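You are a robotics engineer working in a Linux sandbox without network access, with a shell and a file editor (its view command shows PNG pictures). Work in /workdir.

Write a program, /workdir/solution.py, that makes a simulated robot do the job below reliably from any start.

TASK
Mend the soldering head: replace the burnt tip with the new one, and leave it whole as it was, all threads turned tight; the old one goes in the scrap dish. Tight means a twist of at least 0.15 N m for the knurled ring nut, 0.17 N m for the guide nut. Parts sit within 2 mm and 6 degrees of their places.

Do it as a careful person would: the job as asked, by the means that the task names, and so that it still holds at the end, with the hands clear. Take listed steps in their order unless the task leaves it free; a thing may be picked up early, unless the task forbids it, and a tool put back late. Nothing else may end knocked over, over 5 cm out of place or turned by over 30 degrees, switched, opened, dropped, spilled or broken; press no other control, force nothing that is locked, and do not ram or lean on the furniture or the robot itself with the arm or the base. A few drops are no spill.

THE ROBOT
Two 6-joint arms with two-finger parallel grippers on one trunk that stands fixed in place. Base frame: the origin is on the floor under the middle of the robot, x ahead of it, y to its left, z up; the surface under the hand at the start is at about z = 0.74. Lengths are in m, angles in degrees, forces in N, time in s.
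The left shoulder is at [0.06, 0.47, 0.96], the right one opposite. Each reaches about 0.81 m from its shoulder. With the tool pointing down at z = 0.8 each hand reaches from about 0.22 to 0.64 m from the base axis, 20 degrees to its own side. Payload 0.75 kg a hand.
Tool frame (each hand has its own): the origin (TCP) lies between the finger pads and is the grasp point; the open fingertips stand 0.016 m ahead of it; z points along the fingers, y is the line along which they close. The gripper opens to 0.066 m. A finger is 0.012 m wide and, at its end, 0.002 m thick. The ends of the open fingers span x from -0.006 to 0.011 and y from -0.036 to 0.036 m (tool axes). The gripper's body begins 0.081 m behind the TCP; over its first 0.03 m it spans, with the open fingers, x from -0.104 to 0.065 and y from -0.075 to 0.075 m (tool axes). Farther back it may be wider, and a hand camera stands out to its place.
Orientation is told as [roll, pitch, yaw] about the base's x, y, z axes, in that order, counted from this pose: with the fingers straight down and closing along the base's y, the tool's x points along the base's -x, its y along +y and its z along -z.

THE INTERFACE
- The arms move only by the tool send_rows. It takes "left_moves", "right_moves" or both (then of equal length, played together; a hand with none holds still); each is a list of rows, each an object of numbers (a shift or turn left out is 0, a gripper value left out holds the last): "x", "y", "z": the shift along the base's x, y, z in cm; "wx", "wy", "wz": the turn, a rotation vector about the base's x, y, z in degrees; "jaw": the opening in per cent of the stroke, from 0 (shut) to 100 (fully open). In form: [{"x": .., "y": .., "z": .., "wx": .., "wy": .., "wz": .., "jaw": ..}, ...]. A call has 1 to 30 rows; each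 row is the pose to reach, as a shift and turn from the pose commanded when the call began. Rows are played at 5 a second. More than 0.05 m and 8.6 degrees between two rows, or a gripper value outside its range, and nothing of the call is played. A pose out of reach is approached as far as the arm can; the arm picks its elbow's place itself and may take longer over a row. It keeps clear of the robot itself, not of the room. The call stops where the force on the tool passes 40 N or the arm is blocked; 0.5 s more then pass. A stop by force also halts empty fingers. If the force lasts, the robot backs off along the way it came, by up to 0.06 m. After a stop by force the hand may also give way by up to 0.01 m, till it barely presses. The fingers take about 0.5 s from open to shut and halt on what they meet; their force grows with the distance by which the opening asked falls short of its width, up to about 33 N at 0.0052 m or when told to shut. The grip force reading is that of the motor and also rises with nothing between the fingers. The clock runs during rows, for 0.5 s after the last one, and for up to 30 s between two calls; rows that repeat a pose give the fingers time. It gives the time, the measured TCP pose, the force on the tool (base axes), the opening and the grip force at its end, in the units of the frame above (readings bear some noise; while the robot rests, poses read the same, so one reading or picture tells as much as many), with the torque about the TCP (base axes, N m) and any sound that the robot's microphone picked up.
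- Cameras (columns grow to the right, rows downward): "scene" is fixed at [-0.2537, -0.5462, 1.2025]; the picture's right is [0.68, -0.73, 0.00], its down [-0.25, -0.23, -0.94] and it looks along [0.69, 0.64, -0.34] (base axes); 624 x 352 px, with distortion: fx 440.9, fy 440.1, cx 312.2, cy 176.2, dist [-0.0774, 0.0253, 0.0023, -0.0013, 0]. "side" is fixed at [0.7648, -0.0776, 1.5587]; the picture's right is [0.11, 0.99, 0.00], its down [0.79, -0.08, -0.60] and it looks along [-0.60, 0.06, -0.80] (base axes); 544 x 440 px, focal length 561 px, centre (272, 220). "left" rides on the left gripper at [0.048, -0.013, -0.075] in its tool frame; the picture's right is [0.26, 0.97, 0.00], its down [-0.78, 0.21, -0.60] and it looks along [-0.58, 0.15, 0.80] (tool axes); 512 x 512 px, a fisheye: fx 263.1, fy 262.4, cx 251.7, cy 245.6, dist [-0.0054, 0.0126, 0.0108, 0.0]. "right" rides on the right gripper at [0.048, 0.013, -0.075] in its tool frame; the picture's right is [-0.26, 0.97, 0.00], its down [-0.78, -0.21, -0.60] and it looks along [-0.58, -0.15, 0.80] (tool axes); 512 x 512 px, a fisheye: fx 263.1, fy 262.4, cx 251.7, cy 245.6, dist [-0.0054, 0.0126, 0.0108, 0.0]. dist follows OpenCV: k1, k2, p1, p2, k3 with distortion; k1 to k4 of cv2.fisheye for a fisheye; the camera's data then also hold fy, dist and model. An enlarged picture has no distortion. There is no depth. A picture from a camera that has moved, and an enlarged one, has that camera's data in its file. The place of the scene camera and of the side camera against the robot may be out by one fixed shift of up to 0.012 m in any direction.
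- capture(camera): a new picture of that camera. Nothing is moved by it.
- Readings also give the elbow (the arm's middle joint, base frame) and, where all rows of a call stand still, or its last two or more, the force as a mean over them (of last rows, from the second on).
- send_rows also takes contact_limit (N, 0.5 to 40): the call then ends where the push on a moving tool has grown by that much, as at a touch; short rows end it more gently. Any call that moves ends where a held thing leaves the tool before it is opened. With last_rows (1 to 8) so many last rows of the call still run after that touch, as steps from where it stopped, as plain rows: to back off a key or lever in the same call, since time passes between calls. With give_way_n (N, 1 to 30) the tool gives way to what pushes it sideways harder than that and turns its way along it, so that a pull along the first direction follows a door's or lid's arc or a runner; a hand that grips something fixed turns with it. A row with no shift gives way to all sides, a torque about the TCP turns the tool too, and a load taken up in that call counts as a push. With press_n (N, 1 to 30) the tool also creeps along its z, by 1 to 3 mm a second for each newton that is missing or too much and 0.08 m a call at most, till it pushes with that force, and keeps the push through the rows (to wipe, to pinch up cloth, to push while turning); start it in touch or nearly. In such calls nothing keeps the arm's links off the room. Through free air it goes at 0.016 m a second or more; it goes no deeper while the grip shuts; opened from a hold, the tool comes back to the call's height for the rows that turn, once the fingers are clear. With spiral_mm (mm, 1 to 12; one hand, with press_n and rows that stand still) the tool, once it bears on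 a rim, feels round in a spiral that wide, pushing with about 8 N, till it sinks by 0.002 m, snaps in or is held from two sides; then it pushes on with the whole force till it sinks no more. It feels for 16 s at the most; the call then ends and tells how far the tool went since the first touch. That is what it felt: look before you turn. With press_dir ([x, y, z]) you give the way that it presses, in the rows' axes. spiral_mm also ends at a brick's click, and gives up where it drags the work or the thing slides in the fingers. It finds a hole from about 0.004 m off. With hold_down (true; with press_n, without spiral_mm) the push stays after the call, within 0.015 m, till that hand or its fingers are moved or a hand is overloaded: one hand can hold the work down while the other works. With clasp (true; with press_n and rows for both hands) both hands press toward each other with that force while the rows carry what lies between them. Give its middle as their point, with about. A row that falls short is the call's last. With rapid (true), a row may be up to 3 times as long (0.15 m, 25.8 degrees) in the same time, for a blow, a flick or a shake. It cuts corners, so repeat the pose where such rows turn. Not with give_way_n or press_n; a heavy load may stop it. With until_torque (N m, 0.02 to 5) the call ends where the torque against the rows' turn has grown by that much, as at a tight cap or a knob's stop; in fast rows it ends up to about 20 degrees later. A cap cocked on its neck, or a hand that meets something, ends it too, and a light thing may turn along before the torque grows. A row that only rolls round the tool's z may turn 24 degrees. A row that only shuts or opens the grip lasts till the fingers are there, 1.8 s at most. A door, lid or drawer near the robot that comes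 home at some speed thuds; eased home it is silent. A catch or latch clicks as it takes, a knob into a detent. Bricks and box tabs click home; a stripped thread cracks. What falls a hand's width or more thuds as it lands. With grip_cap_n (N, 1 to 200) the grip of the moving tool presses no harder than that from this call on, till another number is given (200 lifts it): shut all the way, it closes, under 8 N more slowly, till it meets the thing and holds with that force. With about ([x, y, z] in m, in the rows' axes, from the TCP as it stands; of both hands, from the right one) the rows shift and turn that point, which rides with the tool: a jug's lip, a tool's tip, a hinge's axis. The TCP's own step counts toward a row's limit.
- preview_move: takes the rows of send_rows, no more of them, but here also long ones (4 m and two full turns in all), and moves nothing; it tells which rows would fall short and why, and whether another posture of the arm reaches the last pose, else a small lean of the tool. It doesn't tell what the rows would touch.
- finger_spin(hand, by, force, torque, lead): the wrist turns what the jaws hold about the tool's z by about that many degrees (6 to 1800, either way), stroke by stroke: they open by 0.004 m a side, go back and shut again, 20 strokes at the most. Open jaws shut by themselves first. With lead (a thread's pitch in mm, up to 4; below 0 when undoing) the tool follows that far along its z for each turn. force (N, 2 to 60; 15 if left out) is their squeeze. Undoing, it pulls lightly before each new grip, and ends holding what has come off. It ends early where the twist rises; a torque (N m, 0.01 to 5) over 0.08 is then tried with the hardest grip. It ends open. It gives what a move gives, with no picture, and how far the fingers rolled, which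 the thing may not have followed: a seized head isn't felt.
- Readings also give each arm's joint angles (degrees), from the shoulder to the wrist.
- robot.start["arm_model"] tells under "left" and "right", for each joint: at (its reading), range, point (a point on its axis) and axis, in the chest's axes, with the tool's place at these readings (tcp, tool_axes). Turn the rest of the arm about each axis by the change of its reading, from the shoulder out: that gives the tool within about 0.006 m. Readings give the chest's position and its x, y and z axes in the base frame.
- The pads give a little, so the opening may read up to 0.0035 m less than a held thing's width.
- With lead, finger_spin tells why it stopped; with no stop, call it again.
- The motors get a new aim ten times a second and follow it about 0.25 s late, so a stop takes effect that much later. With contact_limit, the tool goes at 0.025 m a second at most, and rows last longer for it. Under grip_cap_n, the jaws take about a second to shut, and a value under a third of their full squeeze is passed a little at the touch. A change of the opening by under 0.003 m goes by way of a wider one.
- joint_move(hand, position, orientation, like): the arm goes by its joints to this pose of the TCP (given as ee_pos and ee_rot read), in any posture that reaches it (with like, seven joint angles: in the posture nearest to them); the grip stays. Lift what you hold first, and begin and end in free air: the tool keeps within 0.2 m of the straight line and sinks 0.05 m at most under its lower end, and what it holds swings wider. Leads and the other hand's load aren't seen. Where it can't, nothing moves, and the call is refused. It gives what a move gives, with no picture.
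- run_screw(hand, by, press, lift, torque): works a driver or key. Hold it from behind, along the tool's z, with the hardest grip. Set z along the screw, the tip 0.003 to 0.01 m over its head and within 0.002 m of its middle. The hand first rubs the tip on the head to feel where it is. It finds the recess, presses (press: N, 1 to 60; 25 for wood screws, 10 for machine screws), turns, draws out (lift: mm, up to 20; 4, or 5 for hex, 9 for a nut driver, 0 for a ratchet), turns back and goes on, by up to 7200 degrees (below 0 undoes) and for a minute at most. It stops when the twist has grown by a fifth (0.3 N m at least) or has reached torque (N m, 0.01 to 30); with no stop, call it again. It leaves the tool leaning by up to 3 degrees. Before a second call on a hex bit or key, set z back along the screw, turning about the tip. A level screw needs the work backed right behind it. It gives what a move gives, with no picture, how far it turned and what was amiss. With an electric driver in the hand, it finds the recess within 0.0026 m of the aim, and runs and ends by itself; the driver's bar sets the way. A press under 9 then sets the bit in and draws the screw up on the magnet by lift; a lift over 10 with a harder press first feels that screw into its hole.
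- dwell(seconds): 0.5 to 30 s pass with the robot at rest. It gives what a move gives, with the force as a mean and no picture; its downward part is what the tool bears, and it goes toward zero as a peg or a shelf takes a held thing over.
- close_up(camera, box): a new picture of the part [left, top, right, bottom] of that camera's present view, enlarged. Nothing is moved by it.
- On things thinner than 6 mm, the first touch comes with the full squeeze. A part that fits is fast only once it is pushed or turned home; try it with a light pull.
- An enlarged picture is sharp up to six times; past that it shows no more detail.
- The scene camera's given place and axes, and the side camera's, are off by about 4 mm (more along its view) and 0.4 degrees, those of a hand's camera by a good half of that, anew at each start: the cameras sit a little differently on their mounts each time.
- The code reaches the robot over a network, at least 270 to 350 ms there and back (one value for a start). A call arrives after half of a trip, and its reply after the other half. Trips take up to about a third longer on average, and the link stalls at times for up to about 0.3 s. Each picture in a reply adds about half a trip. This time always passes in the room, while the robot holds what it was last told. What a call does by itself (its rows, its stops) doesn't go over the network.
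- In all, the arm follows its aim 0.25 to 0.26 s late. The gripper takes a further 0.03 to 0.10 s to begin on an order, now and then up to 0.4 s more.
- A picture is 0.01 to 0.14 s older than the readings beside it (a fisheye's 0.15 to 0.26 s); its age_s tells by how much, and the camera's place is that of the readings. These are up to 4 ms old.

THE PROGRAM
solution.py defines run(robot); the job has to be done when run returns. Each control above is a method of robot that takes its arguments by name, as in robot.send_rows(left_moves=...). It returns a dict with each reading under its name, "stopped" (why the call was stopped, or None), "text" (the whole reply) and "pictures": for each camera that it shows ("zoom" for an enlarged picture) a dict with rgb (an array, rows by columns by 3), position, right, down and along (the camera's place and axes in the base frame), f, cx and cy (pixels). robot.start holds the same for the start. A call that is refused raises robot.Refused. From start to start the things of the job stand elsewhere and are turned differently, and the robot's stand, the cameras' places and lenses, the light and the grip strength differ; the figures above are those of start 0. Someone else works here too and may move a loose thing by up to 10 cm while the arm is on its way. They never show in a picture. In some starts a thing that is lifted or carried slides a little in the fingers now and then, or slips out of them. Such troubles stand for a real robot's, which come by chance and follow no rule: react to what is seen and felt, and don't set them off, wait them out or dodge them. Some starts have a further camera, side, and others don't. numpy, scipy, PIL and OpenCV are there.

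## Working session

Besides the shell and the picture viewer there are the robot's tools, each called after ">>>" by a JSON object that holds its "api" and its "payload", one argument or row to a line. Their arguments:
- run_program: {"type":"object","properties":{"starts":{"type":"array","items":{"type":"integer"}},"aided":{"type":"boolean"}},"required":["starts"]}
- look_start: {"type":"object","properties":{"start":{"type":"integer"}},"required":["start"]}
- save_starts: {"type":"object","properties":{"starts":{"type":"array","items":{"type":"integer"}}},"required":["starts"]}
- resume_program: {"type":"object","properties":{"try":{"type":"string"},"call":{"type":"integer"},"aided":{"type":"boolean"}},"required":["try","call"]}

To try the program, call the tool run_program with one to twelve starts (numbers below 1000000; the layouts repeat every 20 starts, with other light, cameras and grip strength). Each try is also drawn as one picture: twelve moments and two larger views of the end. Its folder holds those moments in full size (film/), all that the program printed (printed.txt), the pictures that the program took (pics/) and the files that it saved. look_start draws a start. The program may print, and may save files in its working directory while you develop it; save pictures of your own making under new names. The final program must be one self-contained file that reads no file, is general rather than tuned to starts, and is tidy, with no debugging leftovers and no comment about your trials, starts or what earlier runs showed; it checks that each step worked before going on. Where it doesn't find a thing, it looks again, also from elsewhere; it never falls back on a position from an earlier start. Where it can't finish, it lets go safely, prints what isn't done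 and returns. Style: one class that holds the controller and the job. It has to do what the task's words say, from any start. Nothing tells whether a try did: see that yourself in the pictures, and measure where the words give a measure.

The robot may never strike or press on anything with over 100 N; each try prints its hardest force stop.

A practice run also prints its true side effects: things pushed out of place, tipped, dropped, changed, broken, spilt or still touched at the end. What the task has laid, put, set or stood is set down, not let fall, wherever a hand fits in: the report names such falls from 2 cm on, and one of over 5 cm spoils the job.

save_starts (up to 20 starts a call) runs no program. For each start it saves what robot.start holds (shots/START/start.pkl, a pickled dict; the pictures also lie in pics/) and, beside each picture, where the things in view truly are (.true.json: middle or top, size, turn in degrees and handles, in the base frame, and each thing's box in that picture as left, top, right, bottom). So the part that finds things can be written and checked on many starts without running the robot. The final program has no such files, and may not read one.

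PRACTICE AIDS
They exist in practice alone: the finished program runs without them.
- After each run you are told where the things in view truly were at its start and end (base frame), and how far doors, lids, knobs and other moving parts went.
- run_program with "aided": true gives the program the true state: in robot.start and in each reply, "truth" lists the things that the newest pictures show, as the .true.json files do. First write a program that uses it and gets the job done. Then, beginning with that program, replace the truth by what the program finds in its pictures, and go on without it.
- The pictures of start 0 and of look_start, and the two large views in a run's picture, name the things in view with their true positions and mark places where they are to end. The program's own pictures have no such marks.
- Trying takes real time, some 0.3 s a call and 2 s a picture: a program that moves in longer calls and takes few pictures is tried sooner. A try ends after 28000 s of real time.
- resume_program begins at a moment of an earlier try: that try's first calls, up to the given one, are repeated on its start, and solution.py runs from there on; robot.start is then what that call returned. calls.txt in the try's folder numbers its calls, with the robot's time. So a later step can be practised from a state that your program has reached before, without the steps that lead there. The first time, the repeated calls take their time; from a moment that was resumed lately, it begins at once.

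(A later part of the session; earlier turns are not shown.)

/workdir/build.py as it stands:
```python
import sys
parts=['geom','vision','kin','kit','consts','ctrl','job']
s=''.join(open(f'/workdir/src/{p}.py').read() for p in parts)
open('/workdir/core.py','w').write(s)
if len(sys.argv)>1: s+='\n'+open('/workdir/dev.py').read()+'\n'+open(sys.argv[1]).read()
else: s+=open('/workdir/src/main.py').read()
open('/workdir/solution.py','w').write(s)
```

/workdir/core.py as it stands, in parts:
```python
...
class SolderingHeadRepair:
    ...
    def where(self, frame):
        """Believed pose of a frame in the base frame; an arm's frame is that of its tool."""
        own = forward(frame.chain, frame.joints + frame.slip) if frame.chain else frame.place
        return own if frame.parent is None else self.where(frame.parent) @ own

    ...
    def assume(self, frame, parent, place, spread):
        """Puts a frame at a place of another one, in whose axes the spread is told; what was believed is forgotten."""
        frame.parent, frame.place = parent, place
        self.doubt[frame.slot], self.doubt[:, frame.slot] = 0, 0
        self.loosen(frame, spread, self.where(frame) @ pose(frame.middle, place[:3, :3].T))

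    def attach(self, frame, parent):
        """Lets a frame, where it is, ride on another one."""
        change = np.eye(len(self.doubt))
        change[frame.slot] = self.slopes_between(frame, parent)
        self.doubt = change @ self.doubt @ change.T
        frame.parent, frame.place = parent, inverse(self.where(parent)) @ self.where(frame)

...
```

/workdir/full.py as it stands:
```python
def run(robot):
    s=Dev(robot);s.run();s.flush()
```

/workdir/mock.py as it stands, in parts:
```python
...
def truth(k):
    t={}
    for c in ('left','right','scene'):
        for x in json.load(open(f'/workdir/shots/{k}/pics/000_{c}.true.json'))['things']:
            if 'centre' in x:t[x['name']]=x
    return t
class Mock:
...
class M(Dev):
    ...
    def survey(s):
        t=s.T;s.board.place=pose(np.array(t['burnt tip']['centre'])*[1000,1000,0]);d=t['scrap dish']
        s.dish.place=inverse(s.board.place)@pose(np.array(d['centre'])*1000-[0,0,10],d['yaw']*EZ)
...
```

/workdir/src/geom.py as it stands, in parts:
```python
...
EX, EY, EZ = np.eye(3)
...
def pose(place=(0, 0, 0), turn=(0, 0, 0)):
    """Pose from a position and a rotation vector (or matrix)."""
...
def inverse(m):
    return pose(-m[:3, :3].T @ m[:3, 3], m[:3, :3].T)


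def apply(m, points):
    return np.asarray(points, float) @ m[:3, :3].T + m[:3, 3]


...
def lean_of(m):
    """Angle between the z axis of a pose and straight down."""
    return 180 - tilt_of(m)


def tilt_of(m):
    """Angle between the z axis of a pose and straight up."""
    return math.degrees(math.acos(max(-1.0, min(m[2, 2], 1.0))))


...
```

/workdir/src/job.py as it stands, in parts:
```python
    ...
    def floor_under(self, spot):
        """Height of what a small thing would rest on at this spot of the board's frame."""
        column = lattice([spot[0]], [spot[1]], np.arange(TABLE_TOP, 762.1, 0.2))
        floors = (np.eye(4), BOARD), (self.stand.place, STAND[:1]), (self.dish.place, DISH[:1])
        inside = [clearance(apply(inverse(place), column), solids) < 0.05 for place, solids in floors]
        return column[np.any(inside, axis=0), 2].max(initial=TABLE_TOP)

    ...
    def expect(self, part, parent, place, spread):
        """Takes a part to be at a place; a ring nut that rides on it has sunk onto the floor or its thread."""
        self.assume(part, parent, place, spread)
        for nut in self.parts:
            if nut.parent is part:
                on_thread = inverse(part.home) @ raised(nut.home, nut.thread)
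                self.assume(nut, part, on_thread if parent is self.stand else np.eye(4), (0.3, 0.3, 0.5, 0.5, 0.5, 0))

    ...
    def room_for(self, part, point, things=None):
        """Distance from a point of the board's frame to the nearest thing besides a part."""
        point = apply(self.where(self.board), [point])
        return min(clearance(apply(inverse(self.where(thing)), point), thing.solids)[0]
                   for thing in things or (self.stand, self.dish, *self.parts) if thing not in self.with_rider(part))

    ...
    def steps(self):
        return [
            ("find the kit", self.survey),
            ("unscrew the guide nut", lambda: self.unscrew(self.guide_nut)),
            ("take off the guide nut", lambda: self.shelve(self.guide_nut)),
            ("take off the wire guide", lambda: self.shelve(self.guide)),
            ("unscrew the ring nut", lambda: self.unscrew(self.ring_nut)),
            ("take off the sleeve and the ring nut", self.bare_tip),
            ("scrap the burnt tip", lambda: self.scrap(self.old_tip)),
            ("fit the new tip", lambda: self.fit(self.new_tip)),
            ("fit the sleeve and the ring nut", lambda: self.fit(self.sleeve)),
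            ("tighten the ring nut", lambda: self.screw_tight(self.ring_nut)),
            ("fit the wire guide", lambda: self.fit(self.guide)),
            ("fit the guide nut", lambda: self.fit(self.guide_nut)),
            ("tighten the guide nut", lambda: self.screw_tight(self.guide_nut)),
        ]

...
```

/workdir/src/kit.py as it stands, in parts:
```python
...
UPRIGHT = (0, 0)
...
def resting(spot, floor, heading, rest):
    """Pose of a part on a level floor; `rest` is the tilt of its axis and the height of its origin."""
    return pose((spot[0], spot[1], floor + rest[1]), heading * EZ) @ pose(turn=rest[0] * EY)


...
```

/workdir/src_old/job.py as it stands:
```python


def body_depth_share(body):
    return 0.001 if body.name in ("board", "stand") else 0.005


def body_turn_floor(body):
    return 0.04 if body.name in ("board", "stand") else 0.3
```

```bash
s=open('/workdir/src/consts.py').read()
s=s.replace('# Twist readings','CERTAIN = 0.55    # share of an outline that must agree with a picture for a part to count as found\n# Twist readings');open('/workdir/src/consts.py','w').write(s)
s=open('/workdir/dev.py').read()
s=s.replace('''        fresh=None
        for f in s.frames:
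            if f.name in MODELS:f.solids=globals()[MODELS[f.name]]
''','''        fresh=SolderingHeadRepair(Record(start=pickle.load(open('/workdir/shots/0/start.pkl','rb'))))
        for f,g in zip(s.frames,fresh.frames):
            if f.name in MODELS:vars(f).update({k:v for k,v in vars(g).items() if k not in('parent','place')})
        if s.ring_nut.parent is s.stand and path.endswith('state_5.pkl'):s.attach(s.ring_nut,s.sleeve)
''')
s=s.replace('''        k=[n for n,_ in s.steps()].index(name)
        if k>=s.stop_at:return False
        if k:s.mark(k)
''','''        k=([n for n,_ in s.steps()]+[name]).index(name)
        if k<s.first:return True
        if s.stop_at<=k<13:return False
        if 0<k<13:s.mark(k)
''').replace('pictures=True;stop_at=99','pictures=True;stop_at=99;first=0')
s=s.replace("'lean %.0f'%lean_of(r[1])","'lean %.0f'%lean_of(r[1]),site.frame.name,site.places[0][:3,3],'tilt %.0f'%tilt_of(site.places[0])").replace("r[1])),'%.1fs'","r[1])),'%.1fs'")
s=s.replace("('arm','maps','smooth','fit')","('arm','maps','smooth','fit','of_interest')")
s+='''    def find_again(s,thing):
        log('FIND',s.robot.n,thing.name)
        try:super().find_again(thing)
        except Exception as e:log('!!!!! TROUBLE',s.robot.n,repr(e));raise
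        log('FOUND',s.robot.n,thing.name,thing.parent.name,s.est(thing),'tilt %.0f'%tilt_of(thing.place),s.tr(thing))
_search=search
def search(view,back,places,tile,*a):
    t=time.process_time();f=_search(view,back,places,tile,*a)
    log('search %.1fs'%(time.process_time()-t),*['%.2f/%d%s t%.0f'%(x.agreement,x.points,np.round((inverse(back)@x.place)[:3,3]),tilt_of(inverse(back)@x.place)) for x in f[:4]]);return f
'''
open('/workdir/dev.py','w').write(s)
E
grep -n "PAD_TOP\|ground(\|lift_to_free\|lean_of" src/*.py dev.py | cut -c1-160; sed -i 's/def inspect(s,w,p):s.robot.n+=1;return True/def inspect(s,w,p,least=0):s.robot.n+=1;return least==0/' mock.py;  OMP_NUM_THREADS=1 python mock.py "[0,1,3]" v
```

```text
src/geom.py:98:def lean_of(m):
src/job.py:97:                if lean_of(goal) < 30 and self.joints_for(arm, goal) is not None:
src/job.py:136:        if stretch > LONGEST_REACH - spare or lean_of(goal) > 66:
src/job.py:139:        return (roll / 120) ** 2 + lean_of(goal) / 6 + max(stretch - 540, 0) / 100
src/job.py:166:        start = min(starts, key=lambda place: lean_of(place @ grip))
src/job.py:199:            if joints is not None and abs(joints[5]) + nut.stroke / 2 < 168 and lean_of(goal) < 10:
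dev.py:102:        t=time.process_time();r=super().plan_carry(part,site,*a,**k);log('PLAN',part.name,r and (r[0].name,'lean %.0f'%lean_of(r[1]),site.frame.name,
dev.py:104:        r=super().plan_turning(nut,way);log('PLAN turn',nut.name,r[0].name,'lean %.1f hd %.0f'%(lean_of(r[1]),heading_of(r[1])));return r
L 0 [0.35, 0.04] [0.375, -0.234, 0.758] 52.0
  find the kit                           calls   0 clear 99.0  [] [0. 0. 0. 0. 0. 0.] 0s
  unscrew the guide nut                  calls  33 clear 0.6 guide nut@31 [('right', 0)] [57. 40. 77.  0. 92. 68.] 2s
  take off the guide nut                 calls  23 clear 3.3 guide nut@54 [('left', 3)] [ 60.  50. 119.   1.  92.  10.] 1s
  take off the wire guide                calls  22 clear 2.6 board@75 [('left', 0)] [ 59.  50. 119.   1.  97.  48.] 0s
  unscrew the ring nut                   calls  31 clear 3.7 ring nut@107 [('left', 0)] [ 56.  40. 110.   0.  84.  94.] 1s
  take off the sleeve and the ring nut   calls  25 clear 0.7 burnt tip@119 [('left', 0)] [ 56.  40. 124.   0.  90.  94.] 1s
  scrap the burnt tip                    calls  23 clear 1.7 stand@143 [('right', 20)] [ 60.  50. 123.  22. 111.  35.] 1s
  fit the new tip                        calls  23 clear 1.6 stand@176 [('right', 6)] [ 60.  51.  93.  22. 108.  34.] 1s
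  fit the sleeve and the ring nut        calls  25 clear 0.8 new tip@201 [('left', 0)] [ 60.  50. 124.   0.  90.  10.] 1s
  tighten the ring nut                   calls  45 clear 3.7 ring nut@215 [('left', 0)] [56. 40. 71.  0. 84. 94.] 1s
  fit the wire guide                     calls  24 clear 2.7 stand@270 [('left', 0)] [ 59.  50. 110.   0.  96.  86.] 1s
  fit the guide nut                      calls  22 clear 3.3 guide nut@293 [('left', 3)] [ 60.  50. 119.   1.  96.  31.] 1s
  tighten the guide nut                  calls  54 clear 0.7 guide nut@309 [('right', 0)] [60. 50. 90.  1. 91. 69.] 2s
  take the hand away                     calls   0 clear 99.0  [] [0. 0. 0. 0. 0. 0.] 0s
  take the hand away                     calls   2 clear 3.4 guide nut@351 [] [57. 39. 65.  0. 86. 68.] 0s
The head is whole again with its new tip.
  calls 352 t 659
L 1 [0.4, 0.04] [0.435, -0.218, 0.758] 25.0
  find the kit                           calls   0 clear 99.0  [] [0. 0. 0. 0. 0. 0.] 0s
  unscrew the guide nut                  calls  33 clear 0.6 guide nut@31 [('right', 0)] [52. 47. 78.  0. 93. 73.] 2s
  take off the guide nut                 calls  23 clear 2.9 board@53 [('left', 10)] [ 56.  51. 118.   1.  93.  10.] 1s
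  take off the wire guide                calls  22 clear 2.6 board@75 [('left', 6)] [ 54.  53. 117.   7.  89.  60.] 0s
  unscrew the ring nut                   calls  31 clear 3.6 ring nut@107 [('left', 0)] [ 52.  47. 104.   7.  90.  98.] 1s
  take off the sleeve and the ring nut   calls  25 clear 0.9 burnt tip@119 [('left', 0)] [ 52.  47. 116.   0.  98.  98.] 1s
  scrap the burnt tip                    calls  23 clear 1.6 stand@143 [('right', 35)] [ 55.  51. 114.  13. 110.  32.] 1s
  fit the new tip                        calls  23 clear 1.5 stand@176 [('right', 15)] [ 56.  49.  92.  13. 106.  31.] 1s
  fit the sleeve and the ring nut        calls  25 clear 0.8 new tip@201 [('left', 0)] [ 56.  48. 115.   1.  98.  10.] 1s
  tighten the ring nut                   calls  45 clear 3.6 ring nut@250 [('left', 0)] [52. 47. 59.  0. 91. 98.] 1s
  fit the wire guide                     calls  24 clear 2.2 stand@270 [('left', 6)] [ 54.  53. 104.   7.  90.  81.] 1s
  fit the guide nut                      calls  22 clear 3.3 guide nut@294 [('left', 10)] [ 56.  53. 117.   4.  88.  37.] 1s
  tighten the guide nut                  calls  54 clear 0.7 guide nut@309 [('right', 0)] [56. 50. 90.  1. 93. 73.] 2s
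  take the hand away                     calls   0 clear 99.0  [] [0. 0. 0. 0. 0. 0.] 0s
  take the hand away                     calls   2 clear 3.4 guide nut@351 [] [52. 47. 52.  0. 93. 73.] 0s
The head is whole again with its new tip.
  calls 352 t 659
L 3 [0.35, 0.24] [0.409, -0.041, 0.758] 127.0
  find the kit                           calls   0 clear 99.0  [] [0. 0. 0. 0. 0. 0.] 0s
  unscrew the guide nut                  calls  33 clear 0.7 guide nut@31 [('left', 0)] [ 46.  19. 100.   0.  93.  79.] 2s
  take off the guide nut                 calls  22 clear 3.0 wire guide@40 [('left', 0)] [ 46.  19. 143.   0.  74.  79.] 1s
  take off the wire guide                calls  22 clear 2.6 board@74 [('left', 0)] [ 44.  18. 143.   0.  73.  78.] 0s
  unscrew the ring nut                   calls  31 clear 3.7 ring nut@86 [('left', 0)] [ 38.  16. 132.   0.  68.  98.] 1s
  take off the sleeve and the ring nut   calls  25 clear 0.9 burnt tip@118 [('left', 0)] [ 38.  20. 145.   0.  74.  81.] 1s
  scrap the burnt tip                    calls  22 clear 1.7 stand@141 [('left', 35)] [ 56.  49. 143.   3. 114.   6.] 1s
  fit the new tip                        calls  23 clear 1.6 stand@174 [('left', 0)] [ 56.  48. 111.   2.  95.   7.] 1s
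  fit the sleeve and the ring nut        calls  24 clear 1.0 new tip@198 [('left', 0)] [ 38.  20. 145.   0.  74.   7.] 1s
  tighten the ring nut                   calls  45 clear 3.7 ring nut@247 [('left', 0)] [ 38.  16. 114.   0.  68.  98.] 1s
  fit the wire guide                     calls  25 clear 2.7 stand@268 [('left', 0)] [ 44.  19. 132.   0.  73.  98.] 1s
  fit the guide nut                      calls  22 clear 2.1 wire guide@291 [('left', 0)] [ 46.  19. 143.   0.  74.  46.] 1s
  tighten the guide nut                  calls  56 clear 0.6 guide nut@303 [('left', 0)] [ 46.  19. 100.   1.  72.  79.] 2s
  take the hand away                     calls   2 clear 3.4 guide nut@351 [] [ 46.  19. 100.   0.  72.   9.] 0s
  take the hand away                     calls   0 clear 99.0  [] [0. 0. 0. 0. 0. 0.] 0s
The head is whole again with its new tip.
  calls 352 t 652
```

```bash
cd /workdir; sed -n '1,/^VERB/p' mock.py > mockf.py; cat >> mockf.py <<'E'
class P(M):
    def take(s,part,arm,grip):
        s.hist.append(f'{arm.name[0]} L{lean_of(grip):.0f} t{lean_of(s.where(part)@grip):.0f}');part.parent=arm;part.place=inverse(grip);arm.load=part
    def put(s,arm,site,spot):
        p=arm.load;s.hist.append(f'-> {site.frame.name[:5]} {np.round(spot[:2,3])} tilt{tilt_of(spot):.0f} t{lean_of(s.where(site.frame)@spot@inverse(p.place)):.0f};')
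        p.parent=s.stand if site.frame is s.stand else s.board;p.place=inverse(s.where(p.parent))@s.where(site.frame)@spot;arm.load=None
rng=np.random.default_rng(int(sys.argv[3]))
name,ri=sys.argv[1],int(sys.argv[2])
for it in range(int(sys.argv[4])):
    k=rng.integers(20);r=Mock(k);s=P(r);r.job=s;s.T=truth(k);s.survey();s.hist=[];s.plans=[]
    part=getattr(s,name)
    for p in {'new_tip':(s.guide_nut,s.guide,s.sleeve,s.ring_nut),'old_tip':(s.guide_nut,s.guide,s.sleeve,s.ring_nut),'sleeve':(s.guide_nut,s.guide),'guide_nut':(),'guide':(s.guide_nut,)}[name]:s.assume(p,s.board,pose((*p.shelf,751)),np.zeros(6))
    if name=='new_tip':s.assume(s.old_tip,s.board,s.dish.place@pose((-22,0,10),92*EY),np.zeros(6))
    if name=='sleeve':s.attach(s.ring_nut,s.sleeve)
    c=np.array({'new_tip':[(0,0),(50,-180)],'old_tip':[(0,0)],'sleeve':[(0,0),(-58,194)],'guide_nut':[(0,-70),(-60,145)],'guide':[(0,-70),(0,150)]}[name]);c=c[rng.integers(len(c))]
    while 1:
        xy=c+rng.normal(size=2)*55;hd=rng.uniform(0,360);pl=resting(xy,s.floor_under(xy),hd,(UPRIGHT,*part.falls)[ri])
        ends=[apply(pl,z*EZ) for z in (0,part.height)]
        if all(s.room_for(part,e)>4 and abs(s.floor_under(e)-s.floor_under(xy))<4 for e in ends):break
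    s.expect(part,s.board,pl,np.zeros(6));t=time.time()
    try:(s.scrap if name=='old_tip' else s.fit)(part);res='ok'
    except Trouble as e:res='FAIL '+str(e)
    print(f'L{k}',np.round(xy),round(hd),'floor',round(s.floor_under(xy)),res,'%.0fs'%(time.time()-t),*s.hist)
E
export OMP_NUM_THREADS=1; (timeout 500 python mockf.py new_tip 1 0 14 > v/o1 2>&1 &  sleep 3; timeout 500 python mockf.py guide_nut 0 0 8 > v/o2 2>&1; timeout 200 python mockf.py guide_nut 2 0 5 >> v/o2 2>&1; wait); cat v/o1 v/o2
```

```text
L17 [  43. -145.] 6 floor 748 FAIL no arm can take the new tip 1s
L3 [  33. -157.] 152 floor 748 ok 2s l L125 t33 -> board [ -45. -189.] tilt92 t33; l L65 t27 -> stand [0. 0.] tilt0 t65;
L8 [87. 73.] 131 floor 748 FAIL no arm can take the new tip 3s
L12 [ 3. 38.] 159 floor 762 ok 0s l L60 t32 -> stand [0. 0.] tilt0 t60;
L9 [ 150. -253.] 342 floor 740 FAIL no arm can take the new tip 1s
L0 [  3. 110.] 191 floor 751 FAIL no arm can take the new tip 3s
L4 [  85. -148.] 262 floor 748 FAIL no arm can take the new tip 2s
L19 [ 143. -196.] 311 floor 740 FAIL no arm can take the new tip 1s
L1 [ -27. -152.] 332 floor 748 ok 1s r L50 t42 -> stand [0. 0.] tilt0 t50;
L19 [46.  4.] 87 floor 762 ok 0s l L55 t37 -> stand [0. 0.] tilt0 t55;
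L4 [ 113. -310.] 305 floor 740 FAIL no arm can take the new tip 2s
L18 [ -6. -44.] 28 floor 762 FAIL no arm can take the new tip 3s
L5 [  49. -262.] 21 floor 748 FAIL no arm can take the new tip 1s
L9 [ -65. -132.] 352 floor 748 ok 1s l L125 t33 -> board [ 60. 185.] tilt92 t33; l L60 t32 -> stand [0. 0.] tilt0 t60;
L17 [-67. 180.] 6 floor 751 ok 0s l L0 t0 -> stand [  0. -70.] tilt0 t0;
L3 [-40. 217.] 263 floor 751 ok 0s l L0 t0 -> stand [  0. -70.] tilt0 t0;
L12 [-130.  111.] 1 floor 740 ok 0s l L0 t0 -> stand [  0. -70.] tilt0 t0;
L7 [-72.  76.] 63 floor 748 ok 0s l L0 t0 -> stand [  0. -70.] tilt0 t0;
L1 [-77. 168.] 152 floor 751 ok 0s l L10 t10 -> stand [  0. -70.] tilt0 t10;
L8 [  75. -107.] 233 floor 748 FAIL no arm can take the guide nut 2s
L5 [-55. 104.] 353 floor 748 ok 0s l L0 t0 -> stand [  0. -70.] tilt0 t0;
L7 [-48.  89.] 140 floor 748 ok 0s l L15 t15 -> stand [  0. -70.] tilt0 t15;
L17 [-67. 180.] 6 floor 751 ok 1s l L130 t50 -> board [-56. 151.] tilt90 t40; l L50 t40 -> stand [  0. -70.] tilt0 t50;
L3 [-40. 217.] 263 floor 751 ok 1s l L130 t50 -> board [-56. 151.] tilt90 t40; l L50 t40 -> stand [  0. -70.] tilt0 t50;
L12 [-130.  111.] 1 floor 740 ok 1s l L130 t50 -> board [-56. 151.] tilt90 t40; l L50 t40 -> stand [  0. -70.] tilt0 t50;
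L7 [-72.  76.] 63 floor 748 FAIL no arm can take the guide nut 8s
L1 [-77. 168.] 152 floor 751 ok 1s l L130 t50 -> board [-56. 151.] tilt90 t40; l L50 t40 -> stand [  0. -70.] tilt0 t50;
```

```bash
cd /workdir && ls && wc -l src/*.py && cat src/job.py
```

```text
__pycache__
build.py
bundle.py
bundle2.pkl
bundle2.py
core.py
dev.py
dev_old.py
devlib.py
exp1.py
exp10.py
exp11.py
exp12.py
exp2.py
exp3.py
exp4.py
exp5.py
exp6.py
exp7.py
exp8.py
exp9.py
fingG.pkl
full.py
kitmodel.py
lg.sh
mock.py
mockf.py
mont.py
par004.pkl
pics
poses004.pkl
runs
shots
solution.py
src
src_031
src_old
start0
t1.py
t10.py
t11.py
t12.py
t13.py
t14.py
t15.py
t16.py
t17.py
t2.py
t3.py
t4.py
t5.py
t6.py
t7.py
t8.py
t9.py
tri.py
true006.pkl
tw.py
v
   23 src/consts.py
  356 src/ctrl.py
  241 src/geom.py
  606 src/job.py
   41 src/kin.py
   82 src/kit.py
    4 src/main.py
  215 src/vision.py
 1568 total

    # ------------------------------------------------------------ finding things

    def find_kit(self, view, first):
        """Searches the table in front of the robot for the board with the stand on it."""
        back = inverse(self.where(view.arm.camera))
        kit = Record(solids=BOARD + STAND, middle=self.board.middle)
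        places = [pose(at, heading * EZ) for at in lattice((300, 400, 500), range(-100, 301, 100))
                  for heading in range(-8, 9, 4)]
        fits = search(view, back, places, 100, 6, (6.0, 6, 6, 3, 3, 2), kit,
                      [(back @ self.where(view.arm), fingers(view.arm.gap, -70))])
        if not fits or fits[0].agreement < 0.48 or fits[0].points < 300:
            return False
        if first:
            found = inverse(back) @ fits[0].place
            level = pose(apply(found, kit.middle) * [1, 1, 0], heading_of(found) * EZ)
            self.assume(self.board, None, level, (30, 30, 2, 0, 0, 6))
        return self.observe(view, self.stand, fits[0].place) and self.observe(view, self.board)

    def find_dish(self, view):
        """Finds the dish by its colour, then by its outline."""
        board = self.where(self.board)
        patch = red_patch(view, inverse(self.where(view.arm.camera)) @ board, np.array([0, -150, BOARD_TOP + 14]))
        if patch is None or not (88 < patch.sides[0] < 125 and 62 < patch.sides[1] < 95):
            return False
        on_board = clearance(patch.place[None, :3, 3] - 18 * EZ, BOARD[:1])[0] < 15
        level = raised(patch.place, (BOARD_TOP if on_board else TABLE_TOP) - patch.place[2, 3])
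        self.assume(self.dish, self.board, level, (5, 5, 0.3, 0.3, 0.3, 4))
        self.observe(view, self.dish)
        return True

    def floor_under(self, spot):
        """Height of what a small thing would rest on at this spot of the board's frame."""
        column = lattice([spot[0]], [spot[1]], np.arange(TABLE_TOP, 762.1, 0.2))
        floors = (np.eye(4), BOARD), (self.stand.place, STAND[:1]), (self.dish.place, DISH[:1])
        inside = [clearance(apply(inverse(place), column), solids) < 0.05 for place, solids in floors]
        return column[np.any(inside, axis=0), 2].max(initial=TABLE_TOP)

    def with_rider(self, part):
        """A part, and the ring nut if that rides on it."""
        return [each for each in self.parts if part in (each, each.parent)]

    def expect(self, part, parent, place, spread):
        """Takes a part to be at a place; a ring nut that rides on it has sunk onto the floor or its thread."""
        self.assume(part, parent, place, spread)
        for nut in self.parts:
            if nut.parent is part:
                on_thread = inverse(part.home) @ raised(nut.home, nut.thread)
                self.assume(nut, part, on_thread if parent is self.stand else np.eye(4), (0.3, 0.3, 0.5, 0.5, 0.5, 0))

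    def find_seated(self, whole, part):
        """Looks for a part at the places where it can be caught upright."""
        seats = [(self.stand, raised(part.home, lift)) for lift in (part.thread, *part.ledges)]
        if part is self.new_tip:
            seats.append((self.board, NEW_TIP_SEAT))
        if part is self.old_tip:
            seats.append((self.sleeve.parent, self.sleeve.place))
        for parent, place in seats:
            self.expect(part, parent, place, (0.7, 0.7, 1.5, 3, 3, 6 if part.headings else 0))
            if self.inspect(whole, part, CERTAIN):
                return True
        return False

    def find_fallen(self, whole, part, around):
        """Searches a square of the floor, around a spot of the board's frame, for a part at rest."""
        view = self.enlarged(whole, apply(self.where(self.board), around), 230)
        back, bodies = inverse(self.where(view.arm.camera)) @ self.where(self.board), self.with_rider(part)
        others = self.in_the_way(view, *bodies)
        overlook(view, others)
        places, tiles = [], (-45, -15, 15, 45)
        for spot in around + lattice(tiles, tiles):
            floor = self.floor_under(spot)
            places += [resting(spot, floor, heading, rest) for rest in (UPRIGHT, *part.falls)
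                       for heading in (range(0, 360, 9) if rest[0] % 180 or part.headings else (0,))]
        body = Record(solids=[solid for each in bodies for solid in each.solids], middle=part.middle)
        for fit in search(view, back, places, 30, 2, (2, 2, 1.5, 1.5, 1.5, 4), body, others)[:3]:
            place = inverse(back) @ fit.place
            if fit.agreement > 0.4 and self.room_for(part, apply(place, part.middle), self.parts) > 3:
                self.expect(part, self.board, place, (1.5, 1.5, 1, 1, 1, 2))
                if self.inspect(whole, part, CERTAIN):
                    return True
        return False

    def find_part(self, whole, part):
        """Searches a view for a part, from under the hand outward."""
        under = apply(inverse(self.where(self.board)), self.where(whole.arm)[:3, 3]) * [1, 1, 0] + BOARD_TOP * EZ
        squares = sorted(lattice((-120, 0, 120), (-120, 0, 120)), key=np.linalg.norm)
        return self.find_seated(whole, part) or any(self.find_fallen(whole, part, under + shift) for shift in squares)

    def look_around(self, point, found):
        """Takes a hand to a point, and to places about it, till `found(arm)` is true."""
        for shift in ((0, 0, 0), (-30, -140, 0), (-30, 140, 0), (-110, 0, 0), (70, -70, 0), (70, 70, 0), (0, -260, 0)):
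            choices = []
            for arm in [arm for arm in self.arms if arm.load] or self.arms:
                outward = bearing(point + shift - arm.chain.points[0])
                goal = self.leant(arm, self.overhead(arm, pose(point + shift, pointing(outward))))
                if lean_of(goal) < 30 and self.joints_for(arm, goal) is not None:
                    choices.append((self.strain(arm, goal) + 0.5 * arm.parked, arm, goal))
            if choices:
                _, arm, goal = min(choices, key=lambda choice: choice[0])
                self.travel(arm, goal)
                if not arm.load:
                    self.set_gap(arm, STROKE)
                if found(arm):
                    return True
        return False

    def find_again(self, thing):
        """Looks for the dish or a part, beginning over the place where it was last known to be."""
        find = self.find_dish if thing is self.dish else lambda view: self.find_part(view, thing)
        parent, place = thing.parent, thing.place
        if not self.look_around(apply(self.where(thing), thing.middle), lambda arm: find(self.look(arm))):
            self.assume(thing, parent, place, (3, 3, 3, 3, 3, 3))
            raise Trouble(f"the {thing.name} was not found", thing)

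    def survey(self):
        """Calibrates the hand cameras by the fingers, and finds the kit and the dish."""
        views, over_table = [], np.array([380.0, 20, 1010])
        for arm in self.arms:
            view = self.noted(arm, self.robot.start["pictures"][arm.name])
            self.observe(self.enlarged(view, apply(self.where(arm), (5, 0, 5)), 98), arm)
            if self.find_kit(view, not views):
                views.insert(0, view)
        if not views and not self.look_around(over_table, lambda arm: self.find_kit(self.picture(arm), True)):
            raise Trouble("the soldering head was not found")
        if not any(self.find_dish(view) for view in views):
            self.dish.place = pose((0, -210, TABLE_TOP))
            self.find_again(self.dish)

    # ------------------------------------------------------------ choosing arms, grips and places

    def strain(self, arm, goal, lift=0.0, spare=0.0):
        """How awkward a tool pose is for an arm; infinite if it, or a lift from it, leaves no reach to spare."""
        reach = self.wrist_from_shoulder(arm, goal)
        stretch = max(np.linalg.norm(reach), np.linalg.norm(reach + lift * EZ))
        if stretch > LONGEST_REACH - spare or lean_of(goal) > 66:
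            return math.inf
        roll = wrap(heading_of(goal) + 180 - bearing(reach))
        return (roll / 120) ** 2 + lean_of(goal) / 6 + max(stretch - 540, 0) / 100

    def workable(self, arm, goal, part):
        """Whether the arm has a posture, and the open hand room, for handling a part at this tool pose."""
        slack = 3 if arm.load else 0
        things = [(self.where(thing), thing.solids) for thing in (self.board, self.stand, self.dish, *self.parts)
                  if thing not in self.with_rider(part)] + [(self.where(self.board), SURROUNDINGS)]
        for points, beside, below in ((GRIPPER_BODY, 12, 6), (finger_points(part.opening), 3, 0)):
            points = apply(raised(goal, beside - below), points)
            if any(clearance(apply(inverse(place), points), solids).min() < beside - slack for place, solids in things):
                return False
        return self.joints_for(arm, goal) is not None

    def easiest(self, arm, part, grip, places, lift, spare=0.0):
        """The place of a part, among several, at which an arm with this grip is least strained."""
        strains = [self.strain(arm, place @ grip, lift, spare) for place in places]
        for index in np.argsort(strains):
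            if strains[index] < math.inf and self.workable(arm, places[index] @ grip, part):
                return places[index]
        return None

    def grip_on(self, part, heading, lean=0.0):
        """Tool pose in a part's frame; a nut is held on the axis of the wrist's roll."""
        return pose(part.hold, pointing(heading, lean)) @ pose((0 if part.thread else -3, 0, -8))

    def clear_of_floor(self, part, starts, grip):
        """A grip on a part that lies low, raised so that the fingertips stay off the floor."""
        start = min(starts, key=lambda place: lean_of(place @ grip))
        floor = self.floor_under(apply(part.place, part.hold)) + self.where(self.board)[2, 3]
        lowest = apply(start @ grip, finger_points(part.opening))[:, 2].min()
        return inverse(start) @ raised(start @ grip, max(floor + 1 - lowest, 0))

    def plan_carry(self, part, site):
        """Arm and grip with which a part can be both taken and put at a site."""
        starts = [self.where(part)] if part.headings else spun(self.where(part))
        spots = [self.where(site.frame) @ place for place in site.places]
        fallen = tilt_of(self.where(part)) > 25
        leans = range(-180, 180, 5) if fallen and site.frame is not self.stand else LEANS
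        grips = [self.grip_on(part, heading, lean) for heading in part.headings or (0,) for lean in leans]
        if fallen:
            grips = [self.clear_of_floor(part, starts, grip) for grip in grips]
        ends = (starts, part.ledges[0] + 8), (spots, site.entry + 8)
        choices = [(sum(min(self.strain(arm, place @ grip, lift, 4) for place in places) for places, lift in ends),
                    arm, grip) for arm in self.arms for grip in grips]
        for strain, arm, grip in sorted(choices, key=lambda choice: choice[0]):
            start = self.easiest(arm, part, grip, *ends[0], 4) if strain < math.inf else None
            if start is not None and self.easiest(arm, part, grip, *ends[1], 4) is not None:
                self.spin(part, start)
                return arm, grip
        return None

    def plan_turning(self, nut, way):
        """Arm, and its tool pose in the stand's frame, from which a nut's strokes begin (way 1 undoes)."""
        stand, choices = self.where(self.stand), []
        for arm in self.arms:
            for stance in nut.stances:
                goal = self.leant(arm, stand @ nut.home @ self.grip_on(nut, stance))
                choices.append((self.strain(arm, goal), arm, goal))
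        for _, arm, goal in sorted(choices, key=lambda choice: choice[0]):
            joints = self.joints_for(arm, goal)
            if joints is not None and abs(joints[5]) + nut.stroke / 2 < 168 and lean_of(goal) < 10:
                return arm, inverse(stand) @ goal @ pose(turn=way * nut.stroke / 2 * EZ)
        raise Trouble(f"no arm can turn the {nut.name}")

    def room_for(self, part, point, things=None):
        """Distance from a point of the board's frame to the nearest thing besides a part."""
        point = apply(self.where(self.board), [point])
        return min(clearance(apply(inverse(self.where(thing)), point), thing.solids)[0]
                   for thing in things or (self.stand, self.dish, *self.parts) if thing not in self.with_rider(part))

    def shelves(self, part, rest=UPRIGHT, headings=range(0, 360, 15)):
        """Sites on the board, a part's own first, that are free for it to be set down at."""
        sites = []
        for spot in dict.fromkeys((part.shelf, *SPARE_SHELVES)):
            floor = self.floor_under(spot)
            if self.room_for(part, (*spot, floor + 5)) > (18 if rest is UPRIGHT else 10 + part.height / 2):
                places = [resting(spot, floor, heading, rest) for heading in ((0,) if part.headings else headings)]
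                if rest is not UPRIGHT:
                    places = [turned for place in places for turned in spun(place @ pose(-part.middle), (0, 180))]
                sites.append(Record(frame=self.board, places=places, ledges=(), across=2.0, play=5,
                                    entry=9 * (len(self.with_rider(part)) - 1)))
        return sites

    def stopovers(self, part):
        """Where a part can wait for a new grip: upright, else lying with its top toward the robot, else anyhow."""
        lying = [self.shelves(part, rest, headings) for rest in part.falls[:1]
                 for headings in (range(120, 241, 15), range(0, 360, 15))]
        return sum(lying, self.shelves(part))

    # ------------------------------------------------------------ getting there

    def overhead(self, arm, goal):
        """Tool pose over `goal` at which the hand and its load pass over the kit."""
        points = np.r_[finger_points(arm.gap), GRIPPER_BODY]
        if arm.load:
            points = np.r_[points, apply(arm.load.place, lattice((-12, 12), (-12, 12), (-9, arm.load.height)))]
        return raised(goal, max(OVERHEAD - apply(goal, points)[:, 2].min(), 0))

    def rise(self, arm):
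        self.regain_aim(arm)
        above = self.overhead(arm, self.where(arm))
        if above[2, 3] > self.where(arm)[2, 3] + 6:
< truncated lines 311-384 >
... whole = self.look_at(arm, site)
            if not self.inspect(whole, part):
                self.loosen(part, (3, 0.3, 5, 1, 8, 1), self.where(arm) @ pose(8 * EZ))
                self.inspect(whole, part)
            far = self.miss(arm, goal(), part.place[:3, 3])
            self.settle(arm, goal(), site.across, part.place[:3, 3])
            if np.linalg.norm(far[:2]) < 5 and np.linalg.norm(far[3:]) < 3:
                return

    def slide_on(self, arm, goal, site):
        """Lowers the load past its ledges, feeling round where it catches; tells whether it got down."""
        foot = arm.load.place[:3, 3]
        height = lambda: -self.miss(arm, goal(0), foot)[2]
        for ledge in site.ledges:
            if height() > ledge - 2.5:
                self.glide(arm, goal(max(ledge - 7, -1.5)), 25, free=False)
            if height() > ledge - 2.5:
                self.send(arm, [arm.aim] * 3, press_n=4, spiral_mm=3, press_dir=[0, 0, -1])
                self.loosen(self.stand, (0.5, 0.5, 0, 0, 0, 0.3))
            if height() > ledge - 2.5:
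                return False
        for depth in (1.5, 2.5):
            if height() > 0.8:
                self.glide(arm, goal(-depth), 35, free=False)
        return height() < site.play

    def put(self, arm, site, spot):
        """Sets the load down at a spot of a site."""
        part = arm.load
        goal = lambda lift: raised(self.where(site.frame) @ spot, lift) @ inverse(part.place)
        self.travel(arm, goal(site.entry + 10))
        self.look_at(arm, site)
        self.glide(arm, goal(site.entry + 10), 130)
        self.line_up(arm, lambda: goal(site.entry + 4), site)
        if not self.slide_on(arm, goal, site):
            self.glide(arm, goal(site.entry + 8), 40)
            raise Trouble(f"the {part.name} does not go on")
        self.let_go(arm, self.stand if site.frame is self.stand else self.board)
        self.glide(arm, raised(self.where(arm), 35), 60)

    def see_resting(self, arm, part):
        """Makes sure that a part which was set down on a floor has come to rest there."""
        foot, floor = part.place[:3, 3], self.floor_under(apply(part.place, part.middle))
        if tilt_of(part.place) < 15 or not part.falls:
            place = resting(foot, floor, heading_of(part.place), UPRIGHT)
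            self.expect(part, self.board, place, (1.5, 1.5, 0.5, 0.5, 0.5, 1.5 if part.headings else 0))
        else:
            place = resting(foot, floor, bearing(part.place[:3, 2]), part.falls[0])
            self.expect(part, self.board, place, (4, 4, 1, 1.5, 1.5, 8))
        whole = self.look(arm)
        for each in self.with_rider(part)[::-1]:
            if not self.inspect(whole, each):
                raise Trouble(f"the {each.name} is not seen where it was set down", each)

    def carry(self, part, wanted):
        """Brings a part to the first site that it can reach, if need be by stopovers; tells the arm."""
        for _ in range(5):
            sites = wanted + self.stopovers(part)
            if part.parent not in self.arms:
                plan = next(filter(None, (self.plan_carry(part, site) for site in sites)), None)
                if plan is None:
                    raise Trouble(f"no arm can take the {part.name}")
                self.take(part, *plan)
            arm = part.parent
            for index, site in enumerate(sites):
                spots = [self.where(site.frame) @ place for place in site.places]
                spot = self.easiest(arm, part, inverse(part.place), spots, site.entry + 4)
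                if spot is not None:
                    break
            else:
                raise Trouble(f"the {part.name} cannot be put down as it is held")
            self.put(arm, site, inverse(self.where(site.frame)) @ spot)
            if site.frame is not self.stand:
                self.see_resting(arm, part)
            if index < len(wanted):
                return arm
        raise Trouble(f"no grip on the {part.name} serves")

    def stands_aside(self, part):
        return part.parent is self.board and tilt_of(part.place) < 10 and \
            self.room_for(part, apply(part.place, 5 * EZ)) > 12

    def shelve(self, part):
        """Stands a part on the board, out of the way."""
        if not self.stands_aside(part):
            self.carry(part, self.shelves(part))

    def bare_tip(self):
        """Takes the sleeve off; should the tip come along inside, it is bared where the two were set down."""
        self.shelve(self.sleeve)
        tip, arm = self.old_tip, next(arm for arm in self.arms if not arm.parked)
        parent, place = tip.parent, tip.place
        self.assume(tip, self.board, self.sleeve.place, (0.4, 0.4, 1, 1, 1, 0))
        if self.inspect(self.look(arm), tip, CERTAIN):
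            raise Trouble("the burnt tip came along in the sleeve")
        self.assume(tip, parent, place, (0.2, 0.2, 0.1, 0, 0, 0) if parent is self.stand else (2, 2, 0.3, 0.5, 0.5, 0))

    def in_dish(self, part):
        middle = apply(inverse(self.where(self.dish)) @ self.where(part), part.middle)
        return part.parent is self.board and (np.abs(middle) < (47, 32, 25)).all()

    def scrap(self, part):
        """Lays a tip in the dish, leaning far over with its foot on the floor."""
        self.shelve(self.sleeve)
        sites = []
        for tilt, askew in ((60, 45), (45, 60), (45, 90), (30, 90)):
            lying = pose((-22, 0, 2 + 6.1 * math.sin(math.radians(tilt))), tilt * EY)
            places = [pose(turn=turn * EZ) @ lying @ pose(turn=side * EZ) for side in (0, 180) for end in (0, 180)
                      for turn in range(end - askew, end + askew + 1, 15)]
            sites.append(Record(frame=self.dish, places=places, ledges=(), across=3.0, entry=16, play=9))
        if not self.in_dish(part):
            self.carry(part, sites)
        if not self.in_dish(part):
            raise Trouble(f"the {part.name} is not in the dish")

    def seated(self, part):
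        return part.parent is self.stand and self.risen(part) < part.thread + 2.5

    def fit(self, part):
        """Puts a part on the head; a nut is left at the start of its thread."""
        place = raised(part.home, part.thread)
        if not self.seated(part):
            site = Record(frame=self.stand, places=[place] if part.headings else spun(place), ledges=part.ledges,
                          across=1.0 if part is self.sleeve else 0.45, entry=part.ledges[0], play=2.5)
            arm = self.carry(part, [site])
            self.expect(part, self.stand, place, (0.3, 0.3, 2.0, 0.7, 0.7, 0.5 if part.headings else 0))
            self.loosen(self.stand, (0.5, 0.5, 0, 0, 0, 0.3))
            if not (self.inspect(self.look(arm), part) and self.seated(part)):
                raise Trouble(f"the {part.name} does not sit on the head", part)
        self.expect(part, self.stand, place, (0.2, 0.2, 0.3, 0.3, 0.3, 0))
        if self.ring_nut.parent is part:
            self.attach(self.ring_nut, self.stand)

    # ------------------------------------------------------------ threads

    def risen(self, part):
        """Height of a part on the head over its seat."""
        return part.place[2, 3] - part.home[2, 3]

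    def spin_nut(self, arm, nut, way, strokes):
        """Strokes that each grip, roll, let go and roll back; the nut is expected to follow its thread."""
        start, end = arm.aim, arm.aim + way * nut.stroke * arm.undoing
        together = 30 // (4 + 2 * math.ceil(nut.stroke / 23.5))
        for done in range(0, strokes, together):
            count = min(together, strokes - done)
            stop = self.send(arm, [start, end, end, end, start, start] * count, ([0] * 3 + [nut.opening] * 3) * count)
            if stop:
                raise Trouble(f"turning the {nut.name} was {stop}")

    def follow_nut(self, arm, nut, stance, turn):
        """After a turn (degrees, undoing): sees how high the nut is, and centres the hand on it again."""
        height = np.clip(self.risen(nut) + turn / 360 * nut.pitch, 0, nut.thread)
        nut.place = raised(nut.place, height - self.risen(nut))
        self.loosen(nut, (0.05, 0.05, 0.1 + abs(turn) / 720, 0, 0, 0))
        self.loosen(self.stand, (1, 1, 0, 0, 0, 0.7))
        self.inspect(self.look(arm), nut)
        self.settle(arm, self.where(self.stand) @ stance, 0.7, height=1.8)

    def unscrew(self, nut):
        """Turns a nut till it rests loose on the start of its thread."""
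        arm, stance = self.plan_turning(nut, 1)
        self.reach_round(arm, nut, lambda: self.where(self.stand) @ stance)
        start = arm.aim
        self.send(arm, [start + angle * arm.undoing for angle in (0, 2, 6, 12, 20, 30, 40, 40, 40, 0, 0)],
                  [0] * 8 + [nut.opening] * 3)
        turned, strokes = 40, math.ceil(400 / nut.stroke)
        needed = 360 * (nut.thread - self.risen(nut)) / nut.pitch + 150
        while turned < needed or self.risen(nut) < nut.thread - 1:
            if turned > needed + 1800:
                raise Trouble(f"the {nut.name} does not come off")
            count = min(strokes, math.ceil((needed - turned) / nut.stroke)) if turned < needed else strokes
            self.spin_nut(arm, nut, 1, count)
            self.follow_nut(arm, nut, stance, count * nut.stroke)
            turned += count * nut.stroke
        self.assume(nut, self.stand, raised(nut.home, nut.thread), (0.2, 0.2, 0.3, 0, 0, 0))
        if nut is self.ring_nut:
            self.attach(nut, self.sleeve)

    def twist(self, arm):
        """Torque that resists tightening."""
        return -arm.torque @ self.where(arm)[:3, 2]

    def feel_stroke(self, arm, nut):
        """One tightening stroke that stops at a rise of the twist; tells whether there was one."""
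        start = arm.aim
        self.set_gap(arm, 0)
        angles = np.linspace(0, nut.stroke, nut.stroke // 12 + 1)[1:]
        stop = self.send(arm, [start - angle * arm.undoing for angle in angles], until_torque=SNUG)
        felt, back = stop is not None or self.twist(arm) > SNUG + 0.04, arm.aim + (start - arm.aim) * ROLL
        self.send(arm, [arm.aim, back, back], [nut.opening] * 3)
        self.regain_aim(arm)
        return felt

    def draw_tight(self, arm, nut):
        """Small steps till the twist stays at TIGHT; tells whether it got there."""
        start, twists = arm.aim, [0.0]
        self.set_gap(arm, 0)
        tight = False
        while not tight and len(twists) < 16:
            self.send(arm, [arm.aim - 4 * arm.undoing] * 2)
            twists.append(self.twist(arm))
            tight = np.mean(sorted(twists)[-2:]) > TIGHT
        self.send(arm, [arm.aim, start, start], [nut.opening] * 3)
        return tight

    def screw_tight(self, nut):
        """Runs a nut down its thread and draws it tight."""
        if not self.seated(nut):
            self.fit(nut)
        arm, stance = self.plan_turning(nut, -1)
        self.reach_round(arm, nut, lambda: self.where(self.stand) @ stance)
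        free_run = 360 * (min(self.risen(nut), nut.thread) / nut.pitch - 0.8)
        turned, strokes = 0, math.ceil(400 / nut.stroke)
        while turned < 4300:
            count = min(strokes, int((free_run - turned) / nut.stroke))
            felt = False
            if turned and count > 0:
                self.spin_nut(arm, nut, -1, count)
            else:
                count = 0
                while not felt and count < (strokes if turned else 1):
                    felt, count = self.feel_stroke(arm, nut), count + 1
            turned += count * nut.stroke
            if turned > nut.stroke or felt:
                self.follow_nut(arm, nut, stance, -count * nut.stroke)
            if felt and self.risen(nut) < 1.5 and self.draw_tight(arm, nut):
                self.assume(nut, self.stand, nut.home, (0.2, 0.2, 0.1, 0, 0, 0))
                self.loosen(self.stand, (1, 1, 0, 0, 0, 1))
                return
        raise Trouble(f"the {nut.name} does not get tight")

    # ------------------------------------------------------------ the job

    def steps(self):
        return [
            ("find the kit", self.survey),
            ("unscrew the guide nut", lambda: self.unscrew(self.guide_nut)),
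            ("take off the guide nut", lambda: self.shelve(self.guide_nut)),
            ("take off the wire guide", lambda: self.shelve(self.guide)),
            ("unscrew the ring nut", lambda: self.unscrew(self.ring_nut)),
            ("take off the sleeve and the ring nut", self.bare_tip),
            ("scrap the burnt tip", lambda: self.scrap(self.old_tip)),
            ("fit the new tip", lambda: self.fit(self.new_tip)),
            ("fit the sleeve and the ring nut", lambda: self.fit(self.sleeve)),
            ("tighten the ring nut", lambda: self.screw_tight(self.ring_nut)),
            ("fit the wire guide", lambda: self.fit(self.guide)),
            ("fit the guide nut", lambda: self.fit(self.guide_nut)),
            ("tighten the guide nut", lambda: self.screw_tight(self.guide_nut)),
        ]

    def attempt(self, name, step):
        """Tries a step several times, first finding again whatever went missing."""
        missing, searches = None, 0
        for _ in range(6):
            try:
                if missing:
                    searches += 1
                    self.find_again(missing)
                missing, searches = None, 0
                step()
                return True
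            except (Trouble, self.robot.Refused) as trouble:
                print(f"{name}: {trouble}")
                missing = getattr(trouble, "missing", None) or missing
                if searches > 1:
                    break
        return False

    def withdraw(self):
        """Sets down whatever is still held, and takes both hands away from the work."""
        for arm in self.arms:
            if arm.load and not self.attempt(f"set down the {arm.load.name}", lambda part=arm.load: self.shelve(part)):
                self.attempt("lower the hand", lambda: self.lower_load(arm))
        for arm in self.arms:
            self.attempt("take the hand away", lambda: self.park(arm))

    def lower_load(self, arm):
        """Lets go of a load as soon as it touches whatever is under it."""
        if arm.load:
            self.regain_aim(arm)
            rows = [{"z": -1.0 * step} for step in range(1, 26)]
            self.sense(self.robot.send_rows(**{f"{arm.name}_moves": rows}, contact_limit=8))
            arm.aim, arm.aim_known = arm.joints, False
            self.let_go(arm, self.board)

    def run(self):
        undone = []
        for name, step in self.steps():
            tip_astray = undone == ["scrap the burnt tip"] and self.old_tip.parent is self.board
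            if (undone and not tip_astray) or not self.attempt(name, step):
                undone.append(name)
        self.withdraw()
        print("Not done: " + "; ".join(undone) if undone else "The head is whole again with its new tip.")
```

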